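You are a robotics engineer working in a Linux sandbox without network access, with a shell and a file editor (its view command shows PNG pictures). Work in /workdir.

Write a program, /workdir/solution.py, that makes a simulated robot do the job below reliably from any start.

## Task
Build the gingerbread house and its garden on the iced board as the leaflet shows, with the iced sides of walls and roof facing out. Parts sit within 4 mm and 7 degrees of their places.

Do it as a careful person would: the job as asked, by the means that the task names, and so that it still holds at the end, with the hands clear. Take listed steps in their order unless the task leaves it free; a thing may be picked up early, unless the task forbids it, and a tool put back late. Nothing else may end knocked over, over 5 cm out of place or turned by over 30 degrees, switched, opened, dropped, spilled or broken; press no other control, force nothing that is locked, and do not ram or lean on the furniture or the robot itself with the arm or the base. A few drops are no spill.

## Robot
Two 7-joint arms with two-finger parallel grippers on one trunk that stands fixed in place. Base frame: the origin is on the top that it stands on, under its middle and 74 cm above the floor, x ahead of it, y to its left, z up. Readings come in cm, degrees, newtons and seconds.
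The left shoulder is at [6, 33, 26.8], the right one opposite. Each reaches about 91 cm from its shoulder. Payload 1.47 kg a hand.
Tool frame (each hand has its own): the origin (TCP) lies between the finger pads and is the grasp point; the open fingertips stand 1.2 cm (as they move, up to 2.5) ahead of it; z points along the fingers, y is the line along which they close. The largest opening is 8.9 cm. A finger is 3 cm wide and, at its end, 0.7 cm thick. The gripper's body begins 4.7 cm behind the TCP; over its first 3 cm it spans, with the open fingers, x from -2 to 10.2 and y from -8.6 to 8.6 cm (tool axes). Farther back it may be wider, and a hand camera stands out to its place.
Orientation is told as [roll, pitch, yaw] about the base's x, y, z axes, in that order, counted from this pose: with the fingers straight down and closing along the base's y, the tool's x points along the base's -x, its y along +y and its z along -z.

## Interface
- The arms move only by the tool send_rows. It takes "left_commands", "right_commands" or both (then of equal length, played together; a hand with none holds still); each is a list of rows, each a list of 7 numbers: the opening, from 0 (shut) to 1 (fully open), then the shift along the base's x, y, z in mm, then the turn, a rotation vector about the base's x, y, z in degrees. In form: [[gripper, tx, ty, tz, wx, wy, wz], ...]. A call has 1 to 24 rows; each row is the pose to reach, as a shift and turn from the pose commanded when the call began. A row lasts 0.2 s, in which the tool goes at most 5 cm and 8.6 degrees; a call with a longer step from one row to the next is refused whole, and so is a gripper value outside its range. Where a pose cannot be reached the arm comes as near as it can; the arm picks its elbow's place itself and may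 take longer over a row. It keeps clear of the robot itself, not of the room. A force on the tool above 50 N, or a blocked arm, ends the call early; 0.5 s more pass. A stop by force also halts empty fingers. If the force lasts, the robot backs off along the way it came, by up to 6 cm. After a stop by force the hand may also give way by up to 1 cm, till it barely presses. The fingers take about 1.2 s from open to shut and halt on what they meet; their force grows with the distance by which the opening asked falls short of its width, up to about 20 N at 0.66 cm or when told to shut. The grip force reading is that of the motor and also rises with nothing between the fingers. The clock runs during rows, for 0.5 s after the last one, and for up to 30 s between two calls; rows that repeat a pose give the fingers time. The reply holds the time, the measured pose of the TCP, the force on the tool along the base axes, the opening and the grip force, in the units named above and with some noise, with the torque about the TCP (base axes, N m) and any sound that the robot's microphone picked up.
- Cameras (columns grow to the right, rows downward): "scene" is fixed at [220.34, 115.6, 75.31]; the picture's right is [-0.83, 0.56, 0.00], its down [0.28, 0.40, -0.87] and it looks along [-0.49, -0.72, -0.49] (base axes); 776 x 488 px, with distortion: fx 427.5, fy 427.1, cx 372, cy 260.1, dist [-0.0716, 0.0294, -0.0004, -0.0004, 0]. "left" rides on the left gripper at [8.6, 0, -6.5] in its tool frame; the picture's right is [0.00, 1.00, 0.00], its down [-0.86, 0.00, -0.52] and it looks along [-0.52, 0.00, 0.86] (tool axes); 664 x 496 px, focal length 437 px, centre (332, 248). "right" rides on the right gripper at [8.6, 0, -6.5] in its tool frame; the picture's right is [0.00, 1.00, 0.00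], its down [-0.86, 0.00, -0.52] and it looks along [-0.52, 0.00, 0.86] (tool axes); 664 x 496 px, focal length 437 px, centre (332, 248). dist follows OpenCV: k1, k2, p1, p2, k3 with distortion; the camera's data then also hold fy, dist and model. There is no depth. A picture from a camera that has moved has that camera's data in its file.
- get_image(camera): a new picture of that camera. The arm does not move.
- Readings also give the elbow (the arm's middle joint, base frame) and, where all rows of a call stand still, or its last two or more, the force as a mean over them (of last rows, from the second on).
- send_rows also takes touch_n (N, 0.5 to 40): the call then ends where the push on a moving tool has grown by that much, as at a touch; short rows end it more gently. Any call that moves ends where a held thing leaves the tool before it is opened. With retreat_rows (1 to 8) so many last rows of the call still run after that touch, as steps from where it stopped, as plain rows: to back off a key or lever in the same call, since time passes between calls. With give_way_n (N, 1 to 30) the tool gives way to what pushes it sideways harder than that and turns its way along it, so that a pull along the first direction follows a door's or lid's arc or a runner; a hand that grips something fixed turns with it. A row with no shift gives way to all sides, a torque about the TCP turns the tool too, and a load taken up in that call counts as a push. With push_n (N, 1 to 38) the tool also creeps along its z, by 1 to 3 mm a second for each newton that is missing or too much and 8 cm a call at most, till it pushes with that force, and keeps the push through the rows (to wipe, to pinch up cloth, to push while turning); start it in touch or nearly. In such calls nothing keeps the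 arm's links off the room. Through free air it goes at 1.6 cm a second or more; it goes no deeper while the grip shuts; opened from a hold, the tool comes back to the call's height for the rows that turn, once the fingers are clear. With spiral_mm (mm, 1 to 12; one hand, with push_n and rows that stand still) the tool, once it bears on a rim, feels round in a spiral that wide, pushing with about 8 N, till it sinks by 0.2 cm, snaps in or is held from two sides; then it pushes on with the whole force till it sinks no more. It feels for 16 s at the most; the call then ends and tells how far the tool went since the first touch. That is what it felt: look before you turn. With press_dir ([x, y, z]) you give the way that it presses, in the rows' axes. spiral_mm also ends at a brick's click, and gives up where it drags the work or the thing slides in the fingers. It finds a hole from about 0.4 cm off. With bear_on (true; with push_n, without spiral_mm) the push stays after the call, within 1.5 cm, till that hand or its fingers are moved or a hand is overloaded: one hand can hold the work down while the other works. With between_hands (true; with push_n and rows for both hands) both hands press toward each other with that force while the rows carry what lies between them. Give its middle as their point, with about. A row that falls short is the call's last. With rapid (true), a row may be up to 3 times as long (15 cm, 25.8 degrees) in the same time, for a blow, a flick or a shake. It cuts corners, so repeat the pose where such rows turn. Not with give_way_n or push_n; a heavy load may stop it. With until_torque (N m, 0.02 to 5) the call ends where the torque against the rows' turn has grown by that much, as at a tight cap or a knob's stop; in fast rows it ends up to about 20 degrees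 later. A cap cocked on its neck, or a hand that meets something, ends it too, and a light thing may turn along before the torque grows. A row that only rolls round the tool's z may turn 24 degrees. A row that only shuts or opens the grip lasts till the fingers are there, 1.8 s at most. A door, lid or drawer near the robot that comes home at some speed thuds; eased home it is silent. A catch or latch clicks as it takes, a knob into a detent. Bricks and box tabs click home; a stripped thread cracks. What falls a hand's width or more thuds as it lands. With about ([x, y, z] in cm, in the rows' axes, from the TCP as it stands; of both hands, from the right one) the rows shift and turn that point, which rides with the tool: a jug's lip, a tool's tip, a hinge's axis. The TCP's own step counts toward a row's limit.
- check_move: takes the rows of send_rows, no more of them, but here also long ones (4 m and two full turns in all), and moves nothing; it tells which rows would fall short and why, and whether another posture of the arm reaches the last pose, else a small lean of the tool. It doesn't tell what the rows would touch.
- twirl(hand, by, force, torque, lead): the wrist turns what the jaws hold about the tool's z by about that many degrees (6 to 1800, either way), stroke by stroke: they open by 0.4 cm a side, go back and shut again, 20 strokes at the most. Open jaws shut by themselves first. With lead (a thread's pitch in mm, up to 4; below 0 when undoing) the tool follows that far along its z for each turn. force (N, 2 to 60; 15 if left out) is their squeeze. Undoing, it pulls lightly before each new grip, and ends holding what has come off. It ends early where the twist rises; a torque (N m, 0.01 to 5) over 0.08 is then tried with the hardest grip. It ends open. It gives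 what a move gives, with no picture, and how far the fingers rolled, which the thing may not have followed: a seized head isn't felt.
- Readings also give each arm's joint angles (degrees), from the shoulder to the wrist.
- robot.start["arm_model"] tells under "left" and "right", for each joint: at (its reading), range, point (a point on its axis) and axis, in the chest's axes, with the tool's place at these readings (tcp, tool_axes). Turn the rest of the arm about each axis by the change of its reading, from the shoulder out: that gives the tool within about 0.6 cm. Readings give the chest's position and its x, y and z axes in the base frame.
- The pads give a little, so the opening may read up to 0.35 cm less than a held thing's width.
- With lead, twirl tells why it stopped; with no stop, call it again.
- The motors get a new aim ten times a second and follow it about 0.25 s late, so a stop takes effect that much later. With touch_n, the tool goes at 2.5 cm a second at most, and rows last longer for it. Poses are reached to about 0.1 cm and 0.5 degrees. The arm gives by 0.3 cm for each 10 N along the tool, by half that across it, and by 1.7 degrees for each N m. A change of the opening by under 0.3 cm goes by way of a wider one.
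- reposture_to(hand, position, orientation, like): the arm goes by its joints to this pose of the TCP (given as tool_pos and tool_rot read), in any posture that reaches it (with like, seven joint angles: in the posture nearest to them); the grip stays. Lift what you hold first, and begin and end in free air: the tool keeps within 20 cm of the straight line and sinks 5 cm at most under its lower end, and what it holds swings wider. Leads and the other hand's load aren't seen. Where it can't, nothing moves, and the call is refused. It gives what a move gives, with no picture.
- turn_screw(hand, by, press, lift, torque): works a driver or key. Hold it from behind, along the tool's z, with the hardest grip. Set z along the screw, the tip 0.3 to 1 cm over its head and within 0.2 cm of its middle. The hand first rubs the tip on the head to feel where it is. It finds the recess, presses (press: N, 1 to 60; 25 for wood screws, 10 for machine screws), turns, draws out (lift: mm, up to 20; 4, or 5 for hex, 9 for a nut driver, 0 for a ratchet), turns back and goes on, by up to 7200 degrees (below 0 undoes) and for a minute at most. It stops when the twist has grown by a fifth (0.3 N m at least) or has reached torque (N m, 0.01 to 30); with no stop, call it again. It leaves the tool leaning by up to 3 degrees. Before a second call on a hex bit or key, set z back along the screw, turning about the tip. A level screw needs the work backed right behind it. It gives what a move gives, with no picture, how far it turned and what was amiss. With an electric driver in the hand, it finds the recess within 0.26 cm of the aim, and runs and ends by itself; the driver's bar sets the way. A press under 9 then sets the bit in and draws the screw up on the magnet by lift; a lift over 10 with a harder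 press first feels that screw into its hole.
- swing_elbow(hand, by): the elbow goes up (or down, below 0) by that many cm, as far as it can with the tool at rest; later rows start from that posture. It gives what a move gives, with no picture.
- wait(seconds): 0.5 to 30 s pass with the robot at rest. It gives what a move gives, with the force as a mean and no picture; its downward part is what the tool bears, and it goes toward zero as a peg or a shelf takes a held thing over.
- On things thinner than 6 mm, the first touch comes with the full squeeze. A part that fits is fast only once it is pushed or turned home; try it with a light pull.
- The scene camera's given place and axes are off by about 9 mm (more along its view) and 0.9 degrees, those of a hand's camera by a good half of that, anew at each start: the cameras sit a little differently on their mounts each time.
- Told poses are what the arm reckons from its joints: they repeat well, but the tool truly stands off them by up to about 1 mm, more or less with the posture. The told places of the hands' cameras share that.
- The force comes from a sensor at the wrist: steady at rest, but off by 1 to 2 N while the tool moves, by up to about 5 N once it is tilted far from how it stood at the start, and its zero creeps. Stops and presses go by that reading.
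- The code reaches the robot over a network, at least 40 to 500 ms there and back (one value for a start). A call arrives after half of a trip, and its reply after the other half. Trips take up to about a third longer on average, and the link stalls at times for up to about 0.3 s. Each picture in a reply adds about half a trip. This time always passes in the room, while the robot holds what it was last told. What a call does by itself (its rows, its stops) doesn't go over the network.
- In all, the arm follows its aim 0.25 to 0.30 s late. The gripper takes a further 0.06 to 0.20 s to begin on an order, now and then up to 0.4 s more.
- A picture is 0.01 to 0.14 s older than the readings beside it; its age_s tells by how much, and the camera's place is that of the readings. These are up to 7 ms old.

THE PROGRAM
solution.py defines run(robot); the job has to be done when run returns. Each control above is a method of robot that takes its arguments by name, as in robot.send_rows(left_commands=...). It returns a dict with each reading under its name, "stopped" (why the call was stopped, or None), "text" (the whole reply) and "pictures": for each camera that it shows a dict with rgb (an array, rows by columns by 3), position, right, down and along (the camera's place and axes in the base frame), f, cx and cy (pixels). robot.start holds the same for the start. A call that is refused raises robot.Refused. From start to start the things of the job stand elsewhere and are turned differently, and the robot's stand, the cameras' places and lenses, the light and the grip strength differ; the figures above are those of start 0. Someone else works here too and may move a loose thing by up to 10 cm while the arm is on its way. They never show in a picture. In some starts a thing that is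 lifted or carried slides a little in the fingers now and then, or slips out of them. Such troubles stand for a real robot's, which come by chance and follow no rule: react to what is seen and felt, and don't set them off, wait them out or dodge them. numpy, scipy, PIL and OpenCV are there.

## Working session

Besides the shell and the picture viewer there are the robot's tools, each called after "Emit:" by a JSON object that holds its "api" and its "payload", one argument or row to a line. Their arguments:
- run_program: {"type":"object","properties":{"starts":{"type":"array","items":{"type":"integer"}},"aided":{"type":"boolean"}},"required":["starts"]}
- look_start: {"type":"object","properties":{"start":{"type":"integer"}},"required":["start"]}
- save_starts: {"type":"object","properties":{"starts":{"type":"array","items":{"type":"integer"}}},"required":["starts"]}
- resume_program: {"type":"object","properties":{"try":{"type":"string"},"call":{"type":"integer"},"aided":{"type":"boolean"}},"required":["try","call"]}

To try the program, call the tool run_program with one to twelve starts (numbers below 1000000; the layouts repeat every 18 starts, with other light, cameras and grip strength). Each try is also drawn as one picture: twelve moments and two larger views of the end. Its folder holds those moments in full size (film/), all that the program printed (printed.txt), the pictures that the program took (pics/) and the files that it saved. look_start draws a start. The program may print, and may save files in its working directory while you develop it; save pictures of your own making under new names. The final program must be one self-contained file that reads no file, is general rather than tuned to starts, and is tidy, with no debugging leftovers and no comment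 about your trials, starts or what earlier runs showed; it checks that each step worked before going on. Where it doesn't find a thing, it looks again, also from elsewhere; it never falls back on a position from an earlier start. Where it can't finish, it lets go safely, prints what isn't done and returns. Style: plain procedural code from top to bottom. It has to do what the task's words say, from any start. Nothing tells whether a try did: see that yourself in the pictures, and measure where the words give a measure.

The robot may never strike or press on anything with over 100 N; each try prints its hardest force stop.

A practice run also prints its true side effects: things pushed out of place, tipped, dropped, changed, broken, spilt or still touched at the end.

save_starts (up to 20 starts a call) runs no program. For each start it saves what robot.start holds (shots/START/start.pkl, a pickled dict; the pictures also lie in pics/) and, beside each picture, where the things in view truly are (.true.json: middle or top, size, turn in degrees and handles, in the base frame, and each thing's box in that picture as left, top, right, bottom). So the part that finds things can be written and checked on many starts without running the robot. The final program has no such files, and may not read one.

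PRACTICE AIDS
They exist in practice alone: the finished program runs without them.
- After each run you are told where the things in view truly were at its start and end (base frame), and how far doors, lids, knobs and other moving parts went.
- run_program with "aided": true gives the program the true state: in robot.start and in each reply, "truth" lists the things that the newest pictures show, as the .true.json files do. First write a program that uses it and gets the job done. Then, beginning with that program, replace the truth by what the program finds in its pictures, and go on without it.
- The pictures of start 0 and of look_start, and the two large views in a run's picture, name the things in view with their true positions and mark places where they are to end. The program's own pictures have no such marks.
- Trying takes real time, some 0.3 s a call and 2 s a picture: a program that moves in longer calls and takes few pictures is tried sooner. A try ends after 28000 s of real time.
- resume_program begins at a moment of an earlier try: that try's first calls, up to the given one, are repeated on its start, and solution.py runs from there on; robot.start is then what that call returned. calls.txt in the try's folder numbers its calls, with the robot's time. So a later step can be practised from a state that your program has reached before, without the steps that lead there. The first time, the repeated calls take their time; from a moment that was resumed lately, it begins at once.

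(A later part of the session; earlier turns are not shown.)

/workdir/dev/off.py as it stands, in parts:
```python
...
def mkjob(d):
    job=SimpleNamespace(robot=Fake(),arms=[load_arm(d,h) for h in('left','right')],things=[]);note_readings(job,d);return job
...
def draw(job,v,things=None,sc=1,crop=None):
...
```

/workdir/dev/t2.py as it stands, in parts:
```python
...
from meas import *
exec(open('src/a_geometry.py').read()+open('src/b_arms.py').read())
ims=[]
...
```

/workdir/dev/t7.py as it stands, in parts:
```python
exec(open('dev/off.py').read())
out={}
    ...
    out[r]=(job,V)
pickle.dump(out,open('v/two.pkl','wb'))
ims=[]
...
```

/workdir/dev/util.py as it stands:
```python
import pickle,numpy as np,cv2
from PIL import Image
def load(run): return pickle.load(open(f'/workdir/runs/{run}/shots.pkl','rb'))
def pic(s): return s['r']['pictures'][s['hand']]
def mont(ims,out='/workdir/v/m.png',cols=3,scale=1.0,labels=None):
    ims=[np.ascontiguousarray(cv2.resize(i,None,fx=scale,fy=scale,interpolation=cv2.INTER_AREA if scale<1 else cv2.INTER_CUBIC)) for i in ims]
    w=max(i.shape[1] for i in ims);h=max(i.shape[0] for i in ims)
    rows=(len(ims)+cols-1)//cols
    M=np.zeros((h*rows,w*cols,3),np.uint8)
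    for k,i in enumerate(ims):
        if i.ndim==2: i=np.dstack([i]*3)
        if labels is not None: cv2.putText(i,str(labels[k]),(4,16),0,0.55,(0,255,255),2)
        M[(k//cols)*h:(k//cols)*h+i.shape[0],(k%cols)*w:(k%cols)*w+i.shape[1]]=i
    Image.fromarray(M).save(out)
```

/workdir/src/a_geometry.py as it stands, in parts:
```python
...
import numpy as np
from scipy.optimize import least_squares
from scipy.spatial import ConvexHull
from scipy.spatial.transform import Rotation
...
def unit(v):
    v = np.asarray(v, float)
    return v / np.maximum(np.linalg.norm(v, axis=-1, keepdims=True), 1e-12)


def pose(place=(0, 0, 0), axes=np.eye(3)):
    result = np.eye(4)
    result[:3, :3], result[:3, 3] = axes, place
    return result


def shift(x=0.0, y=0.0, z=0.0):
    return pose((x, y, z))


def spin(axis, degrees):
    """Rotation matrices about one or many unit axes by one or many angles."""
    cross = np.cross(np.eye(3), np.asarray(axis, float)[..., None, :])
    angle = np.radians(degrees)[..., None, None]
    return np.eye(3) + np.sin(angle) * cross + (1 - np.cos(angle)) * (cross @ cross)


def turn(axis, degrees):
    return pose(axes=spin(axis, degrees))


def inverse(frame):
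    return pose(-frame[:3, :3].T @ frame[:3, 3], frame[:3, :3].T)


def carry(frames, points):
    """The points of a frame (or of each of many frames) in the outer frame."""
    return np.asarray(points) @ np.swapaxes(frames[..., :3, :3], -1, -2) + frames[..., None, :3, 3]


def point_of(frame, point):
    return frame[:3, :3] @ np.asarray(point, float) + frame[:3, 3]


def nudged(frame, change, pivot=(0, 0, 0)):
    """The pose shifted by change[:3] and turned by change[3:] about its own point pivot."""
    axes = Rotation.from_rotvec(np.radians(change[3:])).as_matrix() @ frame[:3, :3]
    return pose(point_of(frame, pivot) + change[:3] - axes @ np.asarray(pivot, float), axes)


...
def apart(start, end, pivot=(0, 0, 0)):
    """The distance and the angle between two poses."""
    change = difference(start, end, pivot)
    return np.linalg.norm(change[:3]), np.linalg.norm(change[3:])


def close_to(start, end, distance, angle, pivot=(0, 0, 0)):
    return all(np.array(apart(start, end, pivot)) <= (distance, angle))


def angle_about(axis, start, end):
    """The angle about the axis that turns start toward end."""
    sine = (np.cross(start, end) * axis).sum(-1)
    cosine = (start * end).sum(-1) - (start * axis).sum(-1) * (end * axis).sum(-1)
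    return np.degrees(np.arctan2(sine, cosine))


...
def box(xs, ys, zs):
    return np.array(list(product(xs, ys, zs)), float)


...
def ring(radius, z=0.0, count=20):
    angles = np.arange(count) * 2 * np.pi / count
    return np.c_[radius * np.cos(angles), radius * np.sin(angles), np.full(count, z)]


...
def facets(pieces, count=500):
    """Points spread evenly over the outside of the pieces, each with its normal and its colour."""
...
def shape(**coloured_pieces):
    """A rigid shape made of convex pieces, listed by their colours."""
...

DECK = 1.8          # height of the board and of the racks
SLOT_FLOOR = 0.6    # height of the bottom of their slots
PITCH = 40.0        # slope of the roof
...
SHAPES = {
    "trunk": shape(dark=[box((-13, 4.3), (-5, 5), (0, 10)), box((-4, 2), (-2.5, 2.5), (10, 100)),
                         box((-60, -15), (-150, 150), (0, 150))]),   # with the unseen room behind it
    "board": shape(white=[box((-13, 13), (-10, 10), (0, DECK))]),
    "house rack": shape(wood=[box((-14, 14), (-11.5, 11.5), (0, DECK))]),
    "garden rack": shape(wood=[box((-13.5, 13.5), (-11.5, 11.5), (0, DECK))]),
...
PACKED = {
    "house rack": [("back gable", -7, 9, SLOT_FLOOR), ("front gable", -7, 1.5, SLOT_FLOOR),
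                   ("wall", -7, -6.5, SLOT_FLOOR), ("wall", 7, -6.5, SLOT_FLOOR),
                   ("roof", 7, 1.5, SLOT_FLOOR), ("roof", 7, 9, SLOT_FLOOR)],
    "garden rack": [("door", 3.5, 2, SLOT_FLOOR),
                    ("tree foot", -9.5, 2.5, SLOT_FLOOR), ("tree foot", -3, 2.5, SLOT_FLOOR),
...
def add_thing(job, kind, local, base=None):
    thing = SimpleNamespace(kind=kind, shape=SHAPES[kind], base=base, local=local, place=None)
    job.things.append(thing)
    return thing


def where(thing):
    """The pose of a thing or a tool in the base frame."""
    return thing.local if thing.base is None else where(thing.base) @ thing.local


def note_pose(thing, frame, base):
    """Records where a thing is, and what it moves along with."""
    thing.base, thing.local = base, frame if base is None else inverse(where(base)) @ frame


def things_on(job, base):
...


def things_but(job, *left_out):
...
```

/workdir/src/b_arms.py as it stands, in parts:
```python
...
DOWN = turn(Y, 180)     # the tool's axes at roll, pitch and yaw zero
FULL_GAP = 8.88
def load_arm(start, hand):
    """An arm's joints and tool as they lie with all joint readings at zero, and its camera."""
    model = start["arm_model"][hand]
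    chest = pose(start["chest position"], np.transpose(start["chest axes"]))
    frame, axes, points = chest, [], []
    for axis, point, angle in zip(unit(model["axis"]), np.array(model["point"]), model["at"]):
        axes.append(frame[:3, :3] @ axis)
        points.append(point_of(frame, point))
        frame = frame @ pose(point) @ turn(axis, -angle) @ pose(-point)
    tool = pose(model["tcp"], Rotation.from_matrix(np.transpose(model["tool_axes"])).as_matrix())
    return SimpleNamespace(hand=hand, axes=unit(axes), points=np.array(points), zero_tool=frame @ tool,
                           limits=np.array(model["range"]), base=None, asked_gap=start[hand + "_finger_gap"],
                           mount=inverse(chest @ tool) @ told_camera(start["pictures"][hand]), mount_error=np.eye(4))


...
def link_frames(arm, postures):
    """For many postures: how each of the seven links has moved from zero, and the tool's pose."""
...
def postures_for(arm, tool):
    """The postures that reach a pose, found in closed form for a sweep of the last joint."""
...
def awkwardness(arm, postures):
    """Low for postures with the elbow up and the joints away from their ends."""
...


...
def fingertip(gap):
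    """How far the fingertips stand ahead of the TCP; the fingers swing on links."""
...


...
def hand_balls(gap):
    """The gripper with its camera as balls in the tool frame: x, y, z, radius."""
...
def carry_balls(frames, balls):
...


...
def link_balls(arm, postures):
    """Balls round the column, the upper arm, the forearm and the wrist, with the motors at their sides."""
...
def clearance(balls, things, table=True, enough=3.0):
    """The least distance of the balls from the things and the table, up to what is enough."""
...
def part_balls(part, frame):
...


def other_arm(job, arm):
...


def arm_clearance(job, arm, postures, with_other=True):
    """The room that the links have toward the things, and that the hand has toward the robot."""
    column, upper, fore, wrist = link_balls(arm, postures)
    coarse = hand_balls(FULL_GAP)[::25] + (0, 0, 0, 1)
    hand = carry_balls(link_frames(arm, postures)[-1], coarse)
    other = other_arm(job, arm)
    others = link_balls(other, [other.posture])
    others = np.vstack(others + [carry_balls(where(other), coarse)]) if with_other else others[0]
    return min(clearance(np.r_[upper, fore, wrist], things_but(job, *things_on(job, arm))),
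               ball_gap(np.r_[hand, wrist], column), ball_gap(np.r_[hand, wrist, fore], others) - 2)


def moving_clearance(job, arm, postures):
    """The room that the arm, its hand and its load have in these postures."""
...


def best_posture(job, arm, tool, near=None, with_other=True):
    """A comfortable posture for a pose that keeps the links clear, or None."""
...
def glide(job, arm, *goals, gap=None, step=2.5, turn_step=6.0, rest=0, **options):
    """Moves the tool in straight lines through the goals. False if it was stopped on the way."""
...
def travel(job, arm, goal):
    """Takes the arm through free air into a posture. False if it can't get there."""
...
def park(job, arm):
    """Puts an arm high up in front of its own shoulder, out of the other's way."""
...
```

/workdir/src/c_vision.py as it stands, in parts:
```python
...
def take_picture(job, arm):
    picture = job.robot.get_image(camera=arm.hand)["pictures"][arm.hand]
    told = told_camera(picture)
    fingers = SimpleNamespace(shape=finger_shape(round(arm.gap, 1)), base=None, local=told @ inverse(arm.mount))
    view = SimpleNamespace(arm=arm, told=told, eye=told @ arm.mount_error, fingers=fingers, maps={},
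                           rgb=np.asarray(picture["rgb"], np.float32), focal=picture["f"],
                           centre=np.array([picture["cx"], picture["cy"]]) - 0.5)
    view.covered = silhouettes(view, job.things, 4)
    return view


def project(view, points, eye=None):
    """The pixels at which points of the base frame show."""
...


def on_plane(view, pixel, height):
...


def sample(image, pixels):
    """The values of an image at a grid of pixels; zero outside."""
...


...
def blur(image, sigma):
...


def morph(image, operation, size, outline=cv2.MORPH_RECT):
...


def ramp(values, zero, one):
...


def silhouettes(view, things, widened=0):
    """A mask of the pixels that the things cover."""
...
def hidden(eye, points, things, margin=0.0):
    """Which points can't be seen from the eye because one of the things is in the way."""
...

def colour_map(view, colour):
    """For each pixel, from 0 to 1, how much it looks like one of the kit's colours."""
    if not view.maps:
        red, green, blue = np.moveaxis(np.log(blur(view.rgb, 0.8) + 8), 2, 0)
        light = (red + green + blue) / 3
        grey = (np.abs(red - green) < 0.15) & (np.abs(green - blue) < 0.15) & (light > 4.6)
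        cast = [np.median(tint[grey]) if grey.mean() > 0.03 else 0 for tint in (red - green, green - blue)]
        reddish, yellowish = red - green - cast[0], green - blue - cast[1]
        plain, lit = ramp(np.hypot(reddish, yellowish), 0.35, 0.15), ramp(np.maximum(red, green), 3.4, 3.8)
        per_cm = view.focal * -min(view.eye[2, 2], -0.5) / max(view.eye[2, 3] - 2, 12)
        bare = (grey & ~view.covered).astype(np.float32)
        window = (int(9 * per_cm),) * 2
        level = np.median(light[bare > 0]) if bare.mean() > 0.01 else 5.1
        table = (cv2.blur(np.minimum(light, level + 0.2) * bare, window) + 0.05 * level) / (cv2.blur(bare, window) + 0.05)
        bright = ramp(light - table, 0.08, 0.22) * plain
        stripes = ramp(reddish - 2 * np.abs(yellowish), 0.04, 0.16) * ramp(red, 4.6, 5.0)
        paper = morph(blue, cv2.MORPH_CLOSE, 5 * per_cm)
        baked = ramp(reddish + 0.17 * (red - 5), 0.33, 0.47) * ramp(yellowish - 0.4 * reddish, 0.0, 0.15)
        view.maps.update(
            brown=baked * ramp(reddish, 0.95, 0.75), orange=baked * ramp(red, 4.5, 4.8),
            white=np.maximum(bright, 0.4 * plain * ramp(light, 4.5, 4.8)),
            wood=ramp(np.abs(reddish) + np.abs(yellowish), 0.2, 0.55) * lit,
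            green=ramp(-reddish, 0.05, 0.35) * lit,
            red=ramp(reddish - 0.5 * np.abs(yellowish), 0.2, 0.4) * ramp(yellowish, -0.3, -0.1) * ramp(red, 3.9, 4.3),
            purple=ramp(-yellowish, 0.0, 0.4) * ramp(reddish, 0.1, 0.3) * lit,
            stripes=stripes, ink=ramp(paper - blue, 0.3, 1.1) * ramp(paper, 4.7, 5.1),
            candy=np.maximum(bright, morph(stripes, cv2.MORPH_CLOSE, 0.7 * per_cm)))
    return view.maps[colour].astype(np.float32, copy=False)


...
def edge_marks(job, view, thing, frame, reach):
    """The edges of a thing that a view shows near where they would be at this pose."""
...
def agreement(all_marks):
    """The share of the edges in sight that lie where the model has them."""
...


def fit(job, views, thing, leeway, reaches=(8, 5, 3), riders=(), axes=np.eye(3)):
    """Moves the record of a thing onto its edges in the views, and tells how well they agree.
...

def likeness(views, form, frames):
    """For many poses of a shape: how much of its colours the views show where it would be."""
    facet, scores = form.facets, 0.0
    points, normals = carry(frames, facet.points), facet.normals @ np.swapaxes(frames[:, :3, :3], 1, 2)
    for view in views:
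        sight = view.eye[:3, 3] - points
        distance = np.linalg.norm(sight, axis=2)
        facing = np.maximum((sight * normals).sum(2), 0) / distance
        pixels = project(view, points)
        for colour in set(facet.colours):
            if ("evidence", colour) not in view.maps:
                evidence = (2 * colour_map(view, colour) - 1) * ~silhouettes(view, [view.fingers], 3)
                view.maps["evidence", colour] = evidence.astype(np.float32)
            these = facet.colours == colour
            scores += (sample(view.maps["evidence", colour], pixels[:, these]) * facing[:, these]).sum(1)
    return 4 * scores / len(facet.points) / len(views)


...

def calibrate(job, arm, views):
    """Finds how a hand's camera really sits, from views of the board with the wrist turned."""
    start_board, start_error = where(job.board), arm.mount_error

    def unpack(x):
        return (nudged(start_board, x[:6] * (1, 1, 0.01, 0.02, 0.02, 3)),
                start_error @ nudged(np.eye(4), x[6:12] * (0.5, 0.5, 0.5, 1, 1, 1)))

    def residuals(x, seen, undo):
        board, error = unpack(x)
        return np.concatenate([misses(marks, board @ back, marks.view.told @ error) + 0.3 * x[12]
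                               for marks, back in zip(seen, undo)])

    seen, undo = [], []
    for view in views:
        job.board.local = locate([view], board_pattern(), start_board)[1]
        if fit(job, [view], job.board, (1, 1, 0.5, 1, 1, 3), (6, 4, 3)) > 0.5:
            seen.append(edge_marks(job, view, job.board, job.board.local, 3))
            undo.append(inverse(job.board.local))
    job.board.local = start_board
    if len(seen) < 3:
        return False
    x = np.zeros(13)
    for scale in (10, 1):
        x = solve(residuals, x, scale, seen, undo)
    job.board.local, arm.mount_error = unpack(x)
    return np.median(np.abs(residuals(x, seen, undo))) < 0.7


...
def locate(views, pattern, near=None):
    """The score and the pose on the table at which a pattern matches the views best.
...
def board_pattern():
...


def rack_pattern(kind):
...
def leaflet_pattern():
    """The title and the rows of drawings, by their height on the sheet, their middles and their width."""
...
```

View /workdir/v/m.png

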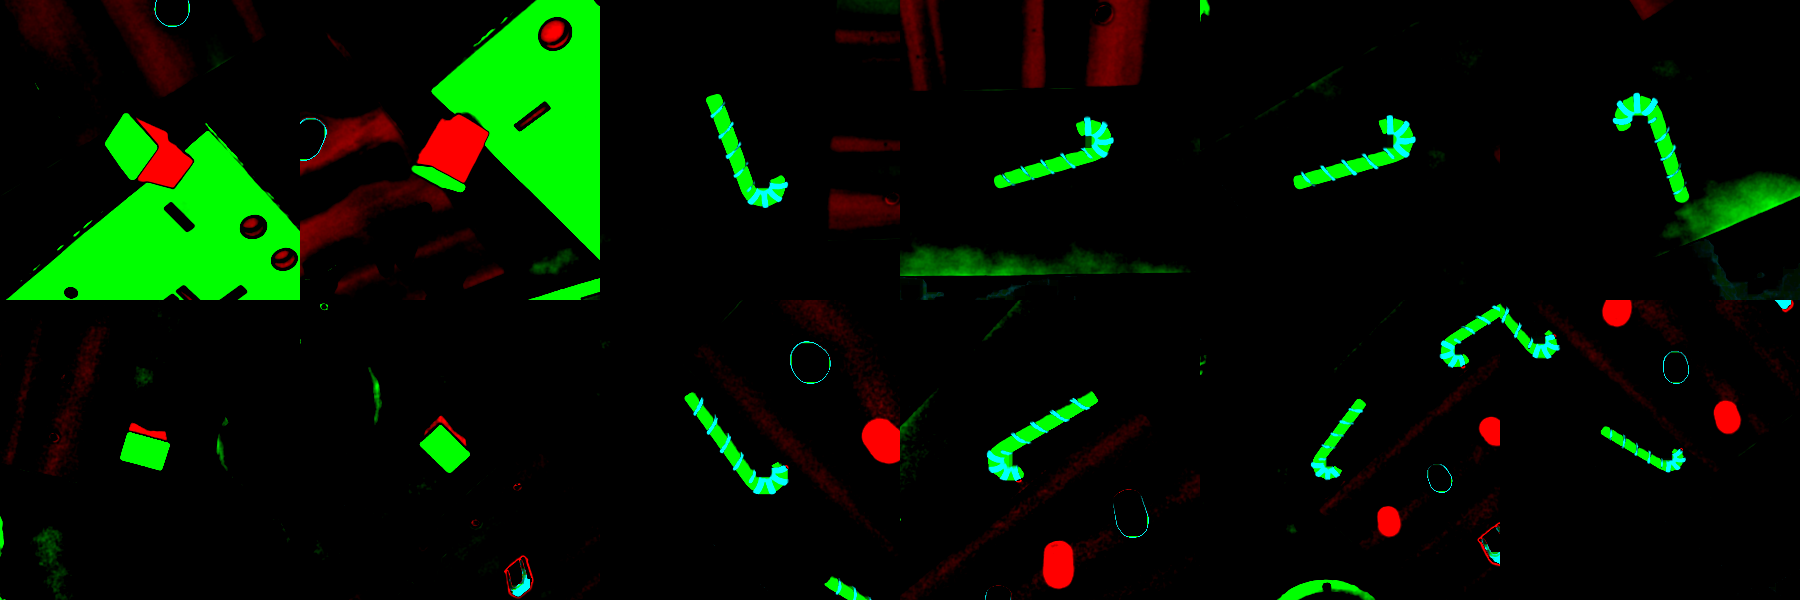

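```bash
cd /workdir && python3 - <<'E'
s=open('src/c_vision.py').read()
s=s.replace('''    view.covered = silhouettes(view, job.things, 4)
''','''    view.covered = silhouettes(view, job.things, 4)
    view.icing = silhouettes(view, [thing for thing in job.things if thing.kind == "board"], 2)
''')
s=s.replace('''        bare = (grey & ~view.covered).astype(np.float32)
        window = (int(9 * per_cm),) * 2
        level = np.median(light[bare > 0]) if bare.mean() > 0.01 else 5.1
        table = (cv2.blur(np.minimum(light, level + 0.2) * bare, window) + 0.05 * level) / (cv2.blur(bare, window) + 0.05)
        bright = ramp(light - table, 0.08, 0.22) * plain
''','''        bright = ramp(light - table_light(light, grey & ~view.covered, 9 * per_cm), 0.08, 0.22) * plain
        bright[view.icing] *= 0.45
''')
s=s.replace('''            candy=np.maximum(bright, morph(stripes, cv2.MORPH_CLOSE, 0.7 * per_cm)))''','''            candy=np.maximum(bright, np.where(view.icing, *(morph(stripes, cv2.MORPH_CLOSE, size * per_cm)
                                                            for size in (1.4, 0.5)))))''')
s=s.replace("ramp(reddish + 0.17 * (red - 5), 0.33, 0.47)","ramp(reddish + 0.15 * (red - 5), 0.35, 0.47)")
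s=s.replace('''def colour_map(view, colour):''','''def table_light(light, bare, size):
    """How light the bare table is round each pixel."""
    level = np.median(light[bare]) if bare.mean() > 0.01 else 5.1
    bare, window = np.float32(bare & (light > level - 0.25)), (int(size), int(size))
    return level + cv2.blur(np.minimum(light - level, 0.2) * bare, window) / (cv2.blur(bare, window) + 0.05)


def colour_map(view, colour):''')
a=s.index("def likeness(");b=s.index("def calibrate(")
s=s[:a]+'''def evidence(job, views, part):
    """For each view and colour of a part: from -1 to 1, how much each pixel speaks for the part being there."""
    maps = []
    for view in views:
        others = [thing for thing in things_but(job, part) if thing.kind not in DECKS]
        free = ~silhouettes(view, others + [view.fingers], 3)
        for colour in sorted(set(part.shape.facets.colours)):
            filled = morph(colour_map(view, colour), cv2.MORPH_CLOSE, 5)
            maps.append((view, colour, np.float32((2 * filled - 1) * free)))
    return maps


def likeness(maps, form, frames):
    """For many poses of a shape: how much of its colours the views show where it would be."""
    facet, scores = form.facets, 0.0
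    for view, colour, image in maps:
        these = facet.colours == colour
        points = carry(frames, facet.points[these])
        normals = facet.normals[these] @ np.swapaxes(frames[:, :3, :3], 1, 2)
        facing = np.maximum((unit(view.eye[:3, 3] - points) * normals).sum(2), 0)
        scores += (sample(image, project(view, points)) * facing).sum(1)
    return 4 * scores / len(facet.points) / len(maps) * len(set(facet.colours))


def search(maps, form, guesses, leeway, axes=np.eye(3), keep=4):
    """The likeliest poses of a shape, best first, by refining the best guesses in ever smaller steps."""
    guesses, random, found = np.array(guesses), np.random.default_rng(0), []
    scores = np.concatenate([likeness(maps, form, some) for some in np.array_split(guesses, len(guesses) // 300 + 1)])
    for _ in range(min(keep, len(guesses))):
        best = guesses[np.argmax(scores)]
        scores[(guesses[:, :3, :3] * best[:3, :3]).sum((1, 2)) > 2.6] -= 1
        for scale in 0.8 ** np.arange(12):
            changes = random.normal(size=(50, 6)) * leeway * scale
            changes[0] = 0
            changes = np.c_[changes[:, :3] @ axes.T, changes[:, 3:] @ axes.T]
            tried = likeness(maps, form, nudged(best, changes, form.middle))
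            best = nudged(best, changes[np.argsort(-tried)[:4]].mean(0), form.middle)
        found.append((likeness(maps, form, best[None])[0], best))
    return sorted(found, key=lambda entry: -entry[0])


'''+s[b:]
open('src/c_vision.py','w').write(s)

s=open('src/a_geometry.py').read()
s=s.replace("from scipy.optimize import least_squares\n","")
s=s.replace('''    result = np.eye(4)
    result[:3, :3], result[:3, 3] = axes, place
''','''    result = np.zeros(np.shape(axes)[:-2] + (4, 4))
    result[..., :3, :3], result[..., :3, 3], result[..., 3, 3] = axes, place, 1
''')
s=s.replace('''    axes = Rotation.from_rotvec(np.radians(change[3:])).as_matrix() @ frame[:3, :3]
    return pose(point_of(frame, pivot) + change[:3] - axes @ np.asarray(pivot, float), axes)''','''    axes = Rotation.from_rotvec(np.radians(change[..., 3:])).as_matrix() @ frame[:3, :3]
    return pose(point_of(frame, pivot) + change[..., :3] - axes @ np.asarray(pivot, float), axes)''')
s=s.replace('''DECK = 1.8          # height of the board and of the racks
''','''DECKS = ("board", "house rack", "garden rack")
DECK = 1.8          # height of the board and of the racks
''')
s=s.replace('''    "board": shape(white''','''    "clutter": shape(dark=[box((-60, -17), (-15, 15), (0, 16))]),   # whatever stands beyond the house rack
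    "board": shape(white''')
s=s.replace('''def note_pose(''','''def middle_of(thing):
    return point_of(where(thing), thing.shape.middle)


def note_pose(''')
open('src/a_geometry.py','w').write(s)

s=open('src/b_arms.py').read()
s=s.replace('''    others = link_balls(other, [other.posture])
    others = np.vstack(others + [carry_balls(where(other), coarse)]) if with_other else others[0]
''','''    claimed = [other.posture] + other.bound_for
    others = link_balls(other, claimed) + [carry_balls(link_frames(other, claimed)[-1], coarse)]
    others = np.vstack(others) if with_other else others[0]
''')
s=s.replace('base=None, asked_gap=start[hand + "_finger_gap"],','base=None, bound_for=[], asked_gap=FULL_GAP,')
open('src/b_arms.py','w').write(s)
E
cat > src/d_finding.py <<'E'
# ---------------------------------------------------------------- looking

SURVEY_SPOTS = [[(50, -42), (45, -10), (22, -8), (48, 15), (48, 46), (24, 52), (16, 12)],
                [(60, 55), (30, 32), (60, 20), (60, -15), (28, -28), (35, -55)]]
FLAT_LEEWAY = (0.3, 0.3, 0.08, 0.05, 0.05, 0.7)


def arms_by_nearness(job, spot):
    return sorted(job.arms, key=lambda arm: np.linalg.norm(arm.points[0, :2] - spot[:2]))


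def look_at(job, arm, spot, distances, slants, worth=lambda eye: 0.0):
    """Takes a picture of a spot from a side that is worth it and easy to reach; None if there is none."""
    options = []
    for (rank, distance), slant, yaw in product(enumerate(distances), slants, range(0, 360, 30)):
        eye = turn(Z, yaw) @ turn(Y, 31 - slant) @ DOWN @ arm.mount
        eye[:3, 3] = spot - distance * eye[:3, 2]
        options.append((rank + abs(slant - slants[0]) / 12 - worth(eye), eye @ inverse(arm.mount)))
    reachable = []
    for cost, tool in sorted(options, key=lambda option: option[0]):
        posture = best_posture(job, arm, tool, arm.posture) if len(reachable) < 8 else None
        if posture is not None and moving_clearance(job, arm, [posture]) > 1.6:
            effort = awkwardness(arm, posture)[0] / 2 + np.abs(posture - arm.posture).max() / 100
            reachable.append((cost + effort, posture))
    for _, posture in sorted(reachable, key=lambda option: option[0]):
        if travel(job, arm, posture):
            return take_picture(job, arm)
    return None


def look_alone(job, spot, *how):
    """The same with whichever arm can do it, while the other one keeps out of the way."""
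    for arm in arms_by_nearness(job, spot):
        park(job, other_arm(job, arm))
        view = look_at(job, arm, spot, *how)
        if view is not None:
            return view
    return None


def look_round(job, spots, slants=(0, 15, 31)):
    views = [look_alone(job, np.r_[spot, 0], (52,), slants) for spot in spots]
    return [view for view in views if view is not None]


def share_in_sight(job, eye, part):
    points = carry(where(part), part.shape.facets.points[::6])
    return 1 - hidden(eye, points, things_but(job, part)).mean()


def rack_riders(job, rack):
    return [part for part in things_on(job, rack) if "gumdrop" not in part.kind and part.kind != "cane"]


def note_large_things(job, views, kinds):
    """Records those of the large things that the views show. True if they show all."""
    for kind in kinds:
        pattern, least = PATTERNS[kind]
        score, frame = locate(views, pattern)
        if score > least and kind in job.large:
            job.large[kind].local = frame
        elif score > least:
            job.large[kind] = add_thing(job, kind, frame)
    return all(kind in job.large for kind in kinds)


def roll_and_look(job, arm, angles):
    return [take_picture(job, arm) for angle in angles if travel(job, arm, np.r_[arm.posture[:6], angle])]


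def calibrate_over_board(job, arm, survey_views):
    park(job, other_arm(job, arm))
    middle, views = middle_of(job.board) * (1, 1, 0), [view for view in survey_views if view.arm is arm]
    for drawn_in, height in product((0, 4, 8, 12), (19, 24)):
        spot = middle + height * Z + drawn_in * unit((arm.points[0] - middle) * (1, 1, 0))
        postures = [best_posture(job, arm, pose(spot) @ turn(Z, yaw) @ DOWN) for yaw in range(0, 360, 90)]
        postures = sorted((q for q in postures if q is not None), key=lambda q: q[6])
        if postures and travel(job, arm, postures[0]):
            views += roll_and_look(job, arm, (-110, 0, 110))
            if calibrate(job, arm, views):
                return True
    return False


def survey(job):
    """Finds the leaflet, the board and the racks, and calibrates the cameras. Gives the views, or None."""
    views = []
    for arm in job.arms:
        glide(job, arm, shift(z=max(0, 35 - where(arm)[2, 3])) @ where(arm), step=4)
        to_trunk = angle_about(where(arm)[:3, 2], -where(arm)[:3, 0], (15, 0, 0) - where(arm)[:3, 3])
        views += roll_and_look(job, arm, [np.clip((arm.posture[6] + to_trunk + 180) % 360 - 180, -165, 165)])
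    note_large_things(job, views, ["leaflet"])
    for spots in SURVEY_SPOTS:
        views += look_round(job, spots)
        if note_large_things(job, views, PATTERNS):
            break
    if not all(kind in job.large for kind in DECKS):
        return None
    job.board = job.large["board"]
    if not all(calibrate_over_board(job, arm, views) for arm in job.arms):
        return None
    for view in views:
        view.eye = view.told @ view.arm.mount_error
    for kind, parts in PACKED.items():
        rack = job.large[kind]
        for part, *spot in parts:
            add_thing(job, part, pose(spot), rack)
        fit(job, views, rack, (1.5, 1.5, 0.02, 0.01, 0.01, 3), (14, 8, 5, 3), things_on(job, rack))
    add_thing(job, "clutter", where(job.large["house rack"]))
    for view in views:
        note_background(job, view)
    return views


# ---------------------------------------------------------------- finding loose parts

SIDES_UP = [np.eye(4), turn(X, 90), turn(X, -90), turn(Y, 90), turn(Y, -90), turn(X, 180)]


def ground(job, spot):
    """The height of the surface under a spot."""
    decks = [job.large[kind] for kind in DECKS]
    return DECK if clearance(np.array([[spot[0], spot[1], DECK / 2, 0]]), decks, table=False) < 0 else 0.0


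def resting(job, form, spot, attitude):
    """The pose of a shape that rests in this attitude with its middle over a spot."""
    height = ground(job, spot) - carry(attitude, form.corners)[:, 2].min()
    return pose(np.r_[spot[:2] - point_of(attitude, form.middle)[:2], height]) @ attitude


def sightings(job, views, part):
    """Where the views show something like the part that nothing else accounts for: scores and poses."""
    form, found = part.shape, []
    colour = "stripes" if part.kind == "cane" else form.pieces[0].colour
    heights = [np.ptp(carry(side, form.corners)[:, 2]) for side in SIDES_UP]
    attitudes = [turn(Z, yaw) @ side for side, height in zip(SIDES_UP, heights) if height < 1.8 * min(heights)
                 for yaw in range(0, 360, 15)]
    offsets = pose(np.r_[[(0, 0, 0)], ring(1.3, count=6), ring(2.6, count=12)], np.tile(np.eye(3), (19, 1, 1)))
    for view in views:
        maps = evidence(job, [view], part)
        mask = np.uint8((colour_map(view, colour) > 0.6) & (morph(np.abs(maps[0][2]), cv2.MORPH_ERODE, 5) > 0))
        _, _, stats, middles = cv2.connectedComponentsWithStats(morph(mask, cv2.MORPH_CLOSE, 15))
        for blob in np.argsort(-stats[1:, cv2.CC_STAT_AREA])[:8] + 1:
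            spot = on_plane(view, middles[blob], 1 + ground(job, on_plane(view, middles[blob], 2)))
            if stats[blob, cv2.CC_STAT_AREA] >= 10 and -5 < spot[0] < 85 and abs(spot[1]) < 90:
                level = np.array([resting(job, form, spot, attitude) for attitude in attitudes])
                guesses = (offsets[:, None] @ level).reshape(-1, 4, 4)
                found += search(maps, form, guesses, (0.6, 0.6, 0.2, 3, 3, 10), keep=2)[:1]
    return sorted((entry for entry in found if entry[0] > 0.25), key=lambda entry: -entry[0])


def pin_down(job, views, part):
    """Finds the full pose of a part in views from different sides, near its record. True if it is there."""
    form, maps, rough = part.shape, evidence(job, views, part), middle_of(part)
    starts = [frame for _, frame in sightings(job, views, part)
              if np.linalg.norm(point_of(frame, form.middle) - rough) < 4]
    tumbles = np.c_[np.zeros((600, 3)), Rotation.random(600, random_state=0).as_rotvec(degrees=True)]
    tumbles[0] = 0
    guesses = np.concatenate([nudged(start, tumbles, form.middle) for start in [where(part)] + starts[:3]])
    results = []
    for _, frame in search(maps, form, guesses, (0.7, 0.7, 0.7, 15, 15, 15), keep=8)[:3]:
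        note_pose(part, frame, part.base)
        agreeing = fit(job, views, part, (0.4, 0.4, 0.4, 8, 8, 8), (6, 4, 3, 3))
        results.append((agreeing * likeness(maps, form, where(part)[None])[0], where(part)))
    score, frame = max(results, key=lambda result: result[0])
    note_pose(part, frame, part.base)
    return score > 0.3


def examine(job, part):
    """Looks at a loose part closely from two sides and records its pose. True if it is there."""
    views = []

    def worth(eye):
        spread = min([np.linalg.norm(eye[:3, 2] - view.eye[:3, 2]) for view in views] + [0.7])
        return 8 * share_in_sight(job, eye, part) + 12 * spread

    for _ in range(2):
        view = look_alone(job, middle_of(part), (25, 33, 42), (25, 12, 38), worth)
        if view is None:
            return False
        views.append(view)
    return pin_down(job, views, part)


def find(job, part, views):
    """Finds a loose part in the views or, failing that, by looking round again."""
    for spots in [[]] + SURVEY_SPOTS:
        views, tried = look_round(job, spots, (22, 10, 31)) if spots else views, []
        note_pose(part, shift(z=-50), None)
        for _, frame in sightings(job, views, part):
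            if len(tried) < 4 and not any(close_to(frame, other, 3, 180, part.shape.middle) for other in tried):
                tried.append(frame)
                note_pose(part, frame, None)
                if examine(job, part):
                    return True
    note_pose(part, shift(z=-50), None)
    return False
E
python3 - <<'E'
s=open('/workdir/src/c_vision.py').read()
s=s.replace('''    view.covered = silhouettes(view, job.things, 4)
    view.icing = silhouettes(view, [thing for thing in job.things if thing.kind == "board"], 2)
    return view
''','''    note_background(job, view)
    return view


def note_background(job, view):
    """Marks where a view shows known things, and where it shows the board's white icing."""
    view.covered, view.maps = silhouettes(view, job.things, 4), {}
    view.icing = silhouettes(view, [thing for thing in job.things if thing.kind == "board"], 2)
''').replace("fingers=fingers, maps={},","fingers=fingers,")
s+='''

PATTERNS = {"leaflet": (leaflet_pattern(), 0.27), "board": (board_pattern(), 0.2),
            "house rack": (rack_pattern("house rack"), 0.45), "garden rack": (rack_pattern("garden rack"), 0.5)}
'''
open('/workdir/src/c_vision.py','w').write(s)
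E
cat > dev/t8.py <<'E'
exec(open('dev/off.py').read())
ims=[]
for r,(job,V) in pickle.load(open('v/two.pkl','rb')).items():
    job.large={t.kind:t for t in job.things if t.kind in PATTERNS}
    for v in V: note_background(job,v)
    sv=[v for v in V if v.name=='survey'];cv=[v for v in V if v.name not in('survey','cal')]
    for k in('chimney','cane','cane'):
        p=add_thing(job,k,shift(z=-50));t=time.time();S=sightings(job,sv,p)
        print(k,round(time.time()-t,1),[(round(s,2),point_of(f,p.shape.middle).round(0).tolist()) for s,f in S])
        p.local=S[0][1]
        vs=sorted(cv,key=lambda v:np.linalg.norm(project(v,middle_of(p))-v.centre))[:2]
        t=time.time();ok=pin_down(job,vs,p);print('  ',ok,round(time.time()-t,1),middle_of(p),yaw(p.local),np.degrees(np.arccos(p.local[2,2])),agreement([edge_marks(job,v,p,p.local,3) for v in vs]),likeness(evidence(job,vs,p),p.shape,p.local[None]))
        ims+=[draw(job,v,[p],2,150) for v in vs]
mont(ims,cols=6)
E
python3 dev/t8.py
```

```text
chimney 1.0 [(np.float64(0.48), [48.0, 21.0, 2.0]), (np.float64(0.41), [49.0, 22.0, 2.0])]
   True 2.2 [47.41 21.37  2.67] -63.816776511219636 54.32723072313664 0.9625668449197861 [0.68]
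cane 0.7 [(np.float64(1.05), [40.0, 55.0, 0.0]), (np.float64(1.01), [40.0, 55.0, 1.0]), (np.float64(0.46), [33.0, -57.0, 1.0]), (np.float64(0.43), [61.0, 58.0, 1.0]), (np.float64(0.41), [32.0, -57.0, 1.0]), (np.float64(0.3), [61.0, 56.0, 0.0])]
   True 1.7 [40.37 55.2   0.58] -71.74366632599073 90.87523313545167 0.9497716894977168 [1.]
cane 0.5 [(np.float64(0.46), [33.0, -57.0, 1.0]), (np.float64(0.43), [61.0, 58.0, 1.0]), (np.float64(0.41), [32.0, -57.0, 1.0]), (np.float64(0.3), [61.0, 56.0, 0.0])]
   False 0.5 [ 33.23 -55.93   0.31] 80.66675425392889 100.10577564365015 0.0 [0.]
chimney 0.7 [(np.float64(0.61), [4.0, 10.0, 2.0])]
   True 1.1 [ 4.51 10.16  1.98] -136.2527170501788 0.469312605885608 0.8740740740740741 [0.49]
cane 1.7 [(np.float64(1.01), [27.0, 31.0, 0.0]), (np.float64(1.01), [27.0, 31.0, 1.0]), (np.float64(0.97), [27.0, 31.0, 0.0]), (np.float64(0.94), [27.0, 31.0, 1.0]), (np.float64(0.93), [27.0, 31.0, 1.0]), (np.float64(0.9), [27.0, 31.0, 0.0]), (np.float64(0.88), [27.0, 31.0, 1.0]), (np.float64(0.86), [36.0, 20.0, 0.0]), (np.float64(0.86), [36.0, 20.0, 0.0]), (np.float64(0.86), [36.0, 20.0, 0.0]), (np.float64(0.82), [27.0, 31.0, 0.0]), (np.float64(0.81), [27.0, 31.0, 0.0]), (np.float64(0.76), [36.0, 20.0, 1.0]), (np.float64(0.6), [36.0, 20.0, 0.0]), (np.float64(0.5), [36.0, 20.0, 0.0]), (np.float64(0.34), [28.0, 33.0, 0.0])]
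   True 1.7 [26.65 31.2   0.66] -126.7595386559366 91.88800153549184 0.9090909090909091 [0.88]
cane 0.9 [(np.float64(0.86), [36.0, 20.0, 0.0]), (np.float64(0.86), [36.0, 20.0, 0.0]), (np.float64(0.86), [36.0, 20.0, 0.0]), (np.float64(0.76), [36.0, 20.0, 1.0]), (np.float64(0.6), [36.0, 20.0, 0.0]), (np.float64(0.5), [36.0, 20.0, 0.0])]
   True 1.3 [36.26 19.53  0.52] -146.85062731530778 90.37719298430332 0.9124423963133641 [0.72]
```

```bash
cd /workdir && cat > src/e_planning.py <<'E'
# ---------------------------------------------------------------- planning a move

def either_way(frame, ways=2):
    return [frame @ turn(Z, yaw) for yaw in range(0, 360, 360 // ways)]


def place(name, kind, poses, lift=1.2, let_go=None):
    """A place on the board: the poses that are right there, and those in which a part may be let go."""
    return SimpleNamespace(name=name, kind=kind, poses=poses, let_go=let_go or poses, lift=lift, base="board")


def roof_place(name, side):
    """The roof's lower edge rests in the gables' hooks; the ridge stays raised where a finger needs room."""
    seated = shift(0, 3.6, 11.8) @ turn(Z, 90 * side) @ turn(X, PITCH - 90) @ shift(0, -0.35, -7.75)
    raised_by = [seated @ shift(0, 0.35, 0.7 * np.sin(np.radians(angle))) @ turn(X, angle) @ shift(0, -0.35)
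                 for angle in (1, 13)]
    return place(name, "roof", [seated], 1.2, raised_by)


def leaflet_steps():
    sides = (("left", -1), ("right", 1))
    return [
        place("gable with the window", "back gable", [shift(0, 7.75, SLOT_FLOOR) @ turn(Z, 180)]),
        *[place(f"{name} wall", "wall", [shift(4.65 * side, 3.6, SLOT_FLOOR) @ turn(Z, 90 * side)])
          for name, side in sides],
        place("gable with the doorway", "front gable", [shift(0, -0.55, SLOT_FLOOR)]),
        place("door", "door", either_way(shift(1.8, -2.7, SLOT_FLOOR) @ turn(Z, 90))),
        *[roof_place(f"{name} roof", side) for name, side in sides],
        place("chimney", "chimney", either_way(shift(0, 3.6, 11.58))),
        *[place(f"{name} tree foot", "tree foot", either_way(shift(9.5 * side, -4.4, SLOT_FLOOR)))
          for name, side in sides],
        *[place(f"{name} tree tip", "tree tip", either_way(shift(9.5 * side, -4.4, 1.85) @ turn(Z, 90)), 4.75)
          for name, side in sides],
        *[place(f"{name} candy cane", "cane", [shift(10.2 * side, 5.6, SLOT_FLOOR) @ turn(Z, 90 - 90 * side)])
          for name, side in sides],
        *[place(f"gumdrop {k + 1}", colour + " gumdrop", either_way(shift(3.6 * k - 5.4, -7.7, 1.0), 6), 0.8)
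          for k, colour in enumerate(("orange", "purple", "purple", "orange"))],
    ]


def holds(closing, width, points, leans, depths, cost=0.0):
    """Ways to hold a part: the tool's pose in the part's frame, the width between the fingers and a cost.

    The fingers close along an axis, lean about it from straight above, and reach past a point by a depth.
    Earlier entries of the lists are the better ones.
    """
    result = []
    for (a, point), (b, lean), (c, depth) in product(enumerate(points), enumerate(leans), enumerate(depths)):
        for angle, flip in product({lean, -lean}, (1, -1)):
            along = spin(closing, angle) @ -Z
            axes = np.transpose([np.cross(flip * closing, along), flip * closing, along])
            result.append(SimpleNamespace(tool=pose(point + (depth - fingertip(width)) * along, axes), width=width,
                                          cost=cost + 0.5 * (a + b + c)))
    return result


UPRIGHT = (0, 15, 30)
HOLDS = {
    "back gable": holds(Y, 0.7, [(0, 0, 10)], UPRIGHT, [2.0]),
    "front gable": holds(Y, 0.7, [(0, 0, 10)], UPRIGHT, [2.0]),
    "wall": holds(Y, 0.7, [(0, 0, 5.4)], UPRIGHT, [1.3]),
    "roof": holds(Y, 0.7, [(0, 0, 7.0)], UPRIGHT, [1.3]),
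    "door": holds(Y, 0.7, [(x, 0, 4.2) for x in (0, 0.6, -0.6)], UPRIGHT, [1.1]),
    "tree foot": holds(Y, 0.6, [(0, 0, 4.2)], UPRIGHT, [1.3]),
    "tree tip": holds(Y, 0.6, [(0, 0, 5.2)], [0], [0.25]),
    "chimney": holds(Y, 2.6, [(0, 0, 3.2)], (0, 20, 40, 60, 80), [1.2, 0.5])
    + holds(X, 3.8, [(0, 0, 3.2)], (0, 20, 40, 60, 80), [1.2, 0.5], 0.3),
    "cane": holds(Y, 0.96, [(0.7, 0, 7.0)], UPRIGHT, [1.6])
    + holds(X, 0.96, [(0, 0, z) for z in (4.2, 3.4)], (90,), [0.38, 0.2])
    + holds(X, 0.96, [(0, 0, z) for z in (4.2, 3.4)], (75,), [0.0]),
}
HOLDS["purple gumdrop"] = HOLDS["orange gumdrop"] = [
    hold for closing in ring(1, count=12)[:6] for hold in holds(closing, 1.8, [(0, 0, 2)], [0], [0.7])]


def backed_off(tool, distance):
    return tool @ shift(z=-distance)


def room_for_hand(job, part, tool, width):
    """How wide the fingers can open round a part, and the room that the hand then has."""
    others = things_but(job, part)
    for extra in (1.4, 0.9, 0.5):
        balls = carry_balls(np.array([tool, backed_off(tool, 2.5)]), hand_balls(round(width + extra, 1)))
        room = clearance(balls, others, table=False, enough=0.6)
        if (balls[:, 2] - balls[:, 3]).min() < 0.03 or room < -0.5:
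            return None, -1.0
        if room > 0.2:
            break
    return width + extra, room


def reach(job, arm, tools, near):
    """Postures in which an arm goes straight through the poses, or None."""
    postures = [best_posture(job, arm, tools[0], near, with_other=False)]
    for tool in tools[1:]:
        options = postures_for(arm, tool)
        if postures[-1] is None or not len(options):
            return None
        changes = np.abs(options - postures[-1]).max(1)
        postures.append(options[np.argmin(changes)])
        if changes.min() > 30 or arm_clearance(job, arm, postures[-1:], with_other=False) < 0.7:
            return None
    return postures


def hover_height(job, part, target, least):
    """How far above its target a part hangs clear of everything."""
    for height in np.arange(least + 1, 13):
        if clearance(part_balls(part, shift(z=height) @ target), things_but(job, part)) > 0.9:
            break
    return height


def plan_move(job, part, spot):
    """The best way for one hand to take a part and bring it to a place, or None."""
    base, options = where(job.large[spot.base]), []
    targets = [(frame, hover_height(job, part, base @ frame, spot.lift)) for frame in spot.let_go]
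    for hold in HOLDS[part.kind]:
        taking = where(part) @ hold.tool
        gap, room = room_for_hand(job, part, taking, hold.width) if taking[2, 2] < -0.3 else (None, -1)
        for target, hover in targets if room > 0.03 else []:
            release, room_there = room_for_hand(job, part, base @ target @ hold.tool, hold.width)
            cost = hold.cost + 3 * (1.2 - room - room_there) + min(apart(target, one)[1] for one in spot.poses) / 5
            if room_there > 0.03:
                options.append(dict(cost=cost, hold=hold, gap=gap, release=release, target=target, hover=hover))
    best = None
    for option, arm in product(sorted(options, key=lambda option: option["cost"]), job.arms):
        if best is not None and option["cost"] + 1 > best.total:
            break
        taking, placing = where(part) @ option["hold"].tool, base @ option["target"] @ option["hold"].tool
        first = reach(job, arm, [backed_off(taking, 6), taking], arm.posture)
        last = first and reach(job, arm, [shift(z=option["hover"] + 3) @ placing, placing], first[0])
        if last:
            total = option["cost"] + awkwardness(arm, [first[1], last[1]]).sum() / 2
            if best is None or total < best.total:
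                best = SimpleNamespace(**option, total=total, arm=arm, part=part, spot=spot, first=first, last=last)
    return best
E
cat > dev/t9.py <<'E'
exec(open('dev/off.py').read())
import json,re
def truth_job(n):
    d=pickle.load(open(f'shots/{n}/start.pkl','rb'));job=mkjob(d);job.large={}
    L=open('v/summ.txt').read().split('== ')[n+1].split('\n')[1:]
    T=[]
    for l in L:
        m=re.match(r'\s*(.*?) (\[.*?\]) \[.*?\] (\S+) (\S+) (\[.*?\])',l)
        if m: T.append((m[1],np.array(eval(m[2])),float(m[3]),float(m[4]),eval(m[5])))
    g=lambda name:[t for t in T if t[0]==name]
    P=lambda t:pose(t[1]*(1,1,0))@turn(Z,t[2])
    add_thing(job,'trunk',np.eye(4))
    for k,F in(('board',P(g('iced board')[0])),('house rack',P(g('gable with window')[0])@shift(7,-9)),('garden rack',P(g('red door cookie')[0])@shift(-3.5,-2))):
        job.large[k]=r=add_thing(job,k,F)
        for part,*s in PACKED.get(k,[]): add_thing(job,part,pose(s),r)
    job.board=job.large['board'];add_thing(job,'clutter',where(job.large['house rack']))
    job.large['leaflet']=add_thing(job,'leaflet',pose(job.board.local[:3,3])@turn(Z,135 if n==8 else 90)@shift(0,18))
    for k,name in(('chimney','chimney cookie'),('cane','candy cane')):
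        for t in g(name):
            att=turn(Z,t[2])@(np.eye(4) if t[3]<10 else turn(Y,90) if k=='chimney' and 3<t[4][1]<4 else turn(X,90))
            add_thing(job,k,resting(job,SHAPES[k],t[1],att))
    return job
if __name__=='__main__':
  for n in map(int,sys.argv[1:]):
    job=truth_job(n);out=[];t0=time.time()
    for s in leaflet_steps():
        part=[p for p in job.things if p.kind==s.kind and p.place is None][0]
        t=time.time();m=plan_move(job,part,s)
        out.append(f"{s.kind[:2]+s.kind[-3:]}:"+(f"{m.arm.hand[0]}{m.hold.cost:.1f}/{m.cost:.1f}/{m.total:.1f}" if m else 'NONE'))
        note_pose(part,where(job.board)@s.poses[0],job.board);part.place=s
    print(n,round(time.time()-t0),' '.join(out))
E
python3 dev/t9.py 1 3 6 8 11 17
```

```text
1 7 bable:r0.0/0.0/1.6 waall:r0.5/0.5/1.9 waall:r0.0/0.0/1.2 frble:r0.5/0.5/1.2 dooor:l1.0/1.0/2.6 rooof:r0.0/0.2/1.7 rooof:l0.0/3.6/4.4 chney:l0.5/0.8/2.2 troot:r0.0/0.0/1.2 troot:l0.0/0.0/1.4 trtip:l0.0/0.8/1.7 trtip:r0.0/0.8/2.5 caane:NONE caane:NONE orrop:l0.0/0.2/0.9 purop:l0.0/1.2/1.9 purop:l0.0/1.2/2.0 orrop:l0.0/0.2/1.1
3 5 bable:r0.0/0.0/0.8 waall:r0.0/0.0/0.9 waall:r0.0/0.0/0.7 frble:r0.0/0.0/0.9 dooor:l1.5/1.5/2.4 rooof:r0.5/0.7/2.1 rooof:l0.5/4.1/5.1 chney:NONE troot:r0.0/0.0/0.9 troot:l0.0/0.0/0.7 trtip:r0.0/0.8/1.7 trtip:l0.0/0.8/1.5 caane:NONE caane:NONE orrop:l0.0/0.2/1.1 purop:l0.0/1.2/1.9 purop:l0.0/1.2/1.9 orrop:l0.0/0.2/0.9
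6 4 bable:l0.0/0.0/0.8 waall:r0.0/0.0/1.1 waall:l0.5/2.2/4.5 frble:l0.0/0.0/1.0 dooor:l1.0/1.0/1.5 rooof:l0.0/0.2/1.1 rooof:l0.0/3.6/4.1 chney:NONE troot:l0.0/0.0/0.8 troot:l0.0/0.0/0.9 trtip:l0.0/0.8/1.7 trtip:l0.0/0.8/1.4 caane:NONE caane:NONE orrop:l0.0/0.2/1.1 purop:l0.0/1.2/2.1 purop:l0.0/1.2/2.1 orrop:l0.0/0.2/1.1
8 7 bable:r0.5/0.5/1.6 waall:r1.0/1.0/3.2 waall:r0.0/0.0/1.5 frble:r1.0/1.0/5.1 dooor:l1.5/1.5/2.5 rooof:r0.0/0.2/1.3 rooof:r0.5/4.2/5.1 chney:r0.5/0.5/1.2 troot:l0.0/0.0/0.9 troot:r0.0/0.0/0.9 trtip:l0.0/0.8/1.7 trtip:r0.0/0.8/1.6 caane:NONE caane:NONE orrop:r0.0/0.2/0.8 purop:l0.0/1.2/2.1 purop:r0.0/1.2/1.9 orrop:l0.0/0.2/4.3
11 4 bable:r0.0/0.0/1.0 waall:r0.0/0.0/1.3 waall:r0.0/0.0/0.7 frble:r0.0/0.0/0.7 dooor:l1.0/1.0/1.7 rooof:r1.0/1.2/2.1 rooof:r0.0/3.6/4.5 chney:l0.0/0.5/1.2 troot:l0.0/0.0/0.8 troot:l0.0/0.0/0.9 trtip:l0.0/0.8/1.6 trtip:l0.0/0.8/1.8 caane:NONE caane:NONE orrop:l0.0/0.2/0.7 purop:l0.0/1.2/1.8 purop:l0.0/1.2/1.9 orrop:l0.0/0.2/0.8
17 5 bable:r0.0/0.0/0.8 waall:r0.5/0.5/1.6 waall:r0.0/0.0/0.7 frble:r0.0/0.0/1.1 dooor:l1.0/1.0/2.2 rooof:r0.5/0.7/1.8 rooof:r0.0/3.6/4.9 chney:NONE troot:r0.0/0.0/1.0 troot:r0.0/0.0/1.4 trtip:l0.0/0.8/1.6 trtip:r0.0/0.8/1.7 caane:NONE caane:NONE orrop:l0.0/0.2/0.8 purop:l0.0/1.2/2.1 purop:l0.0/1.2/2.2 orrop:l0.0/0.2/1.4
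```

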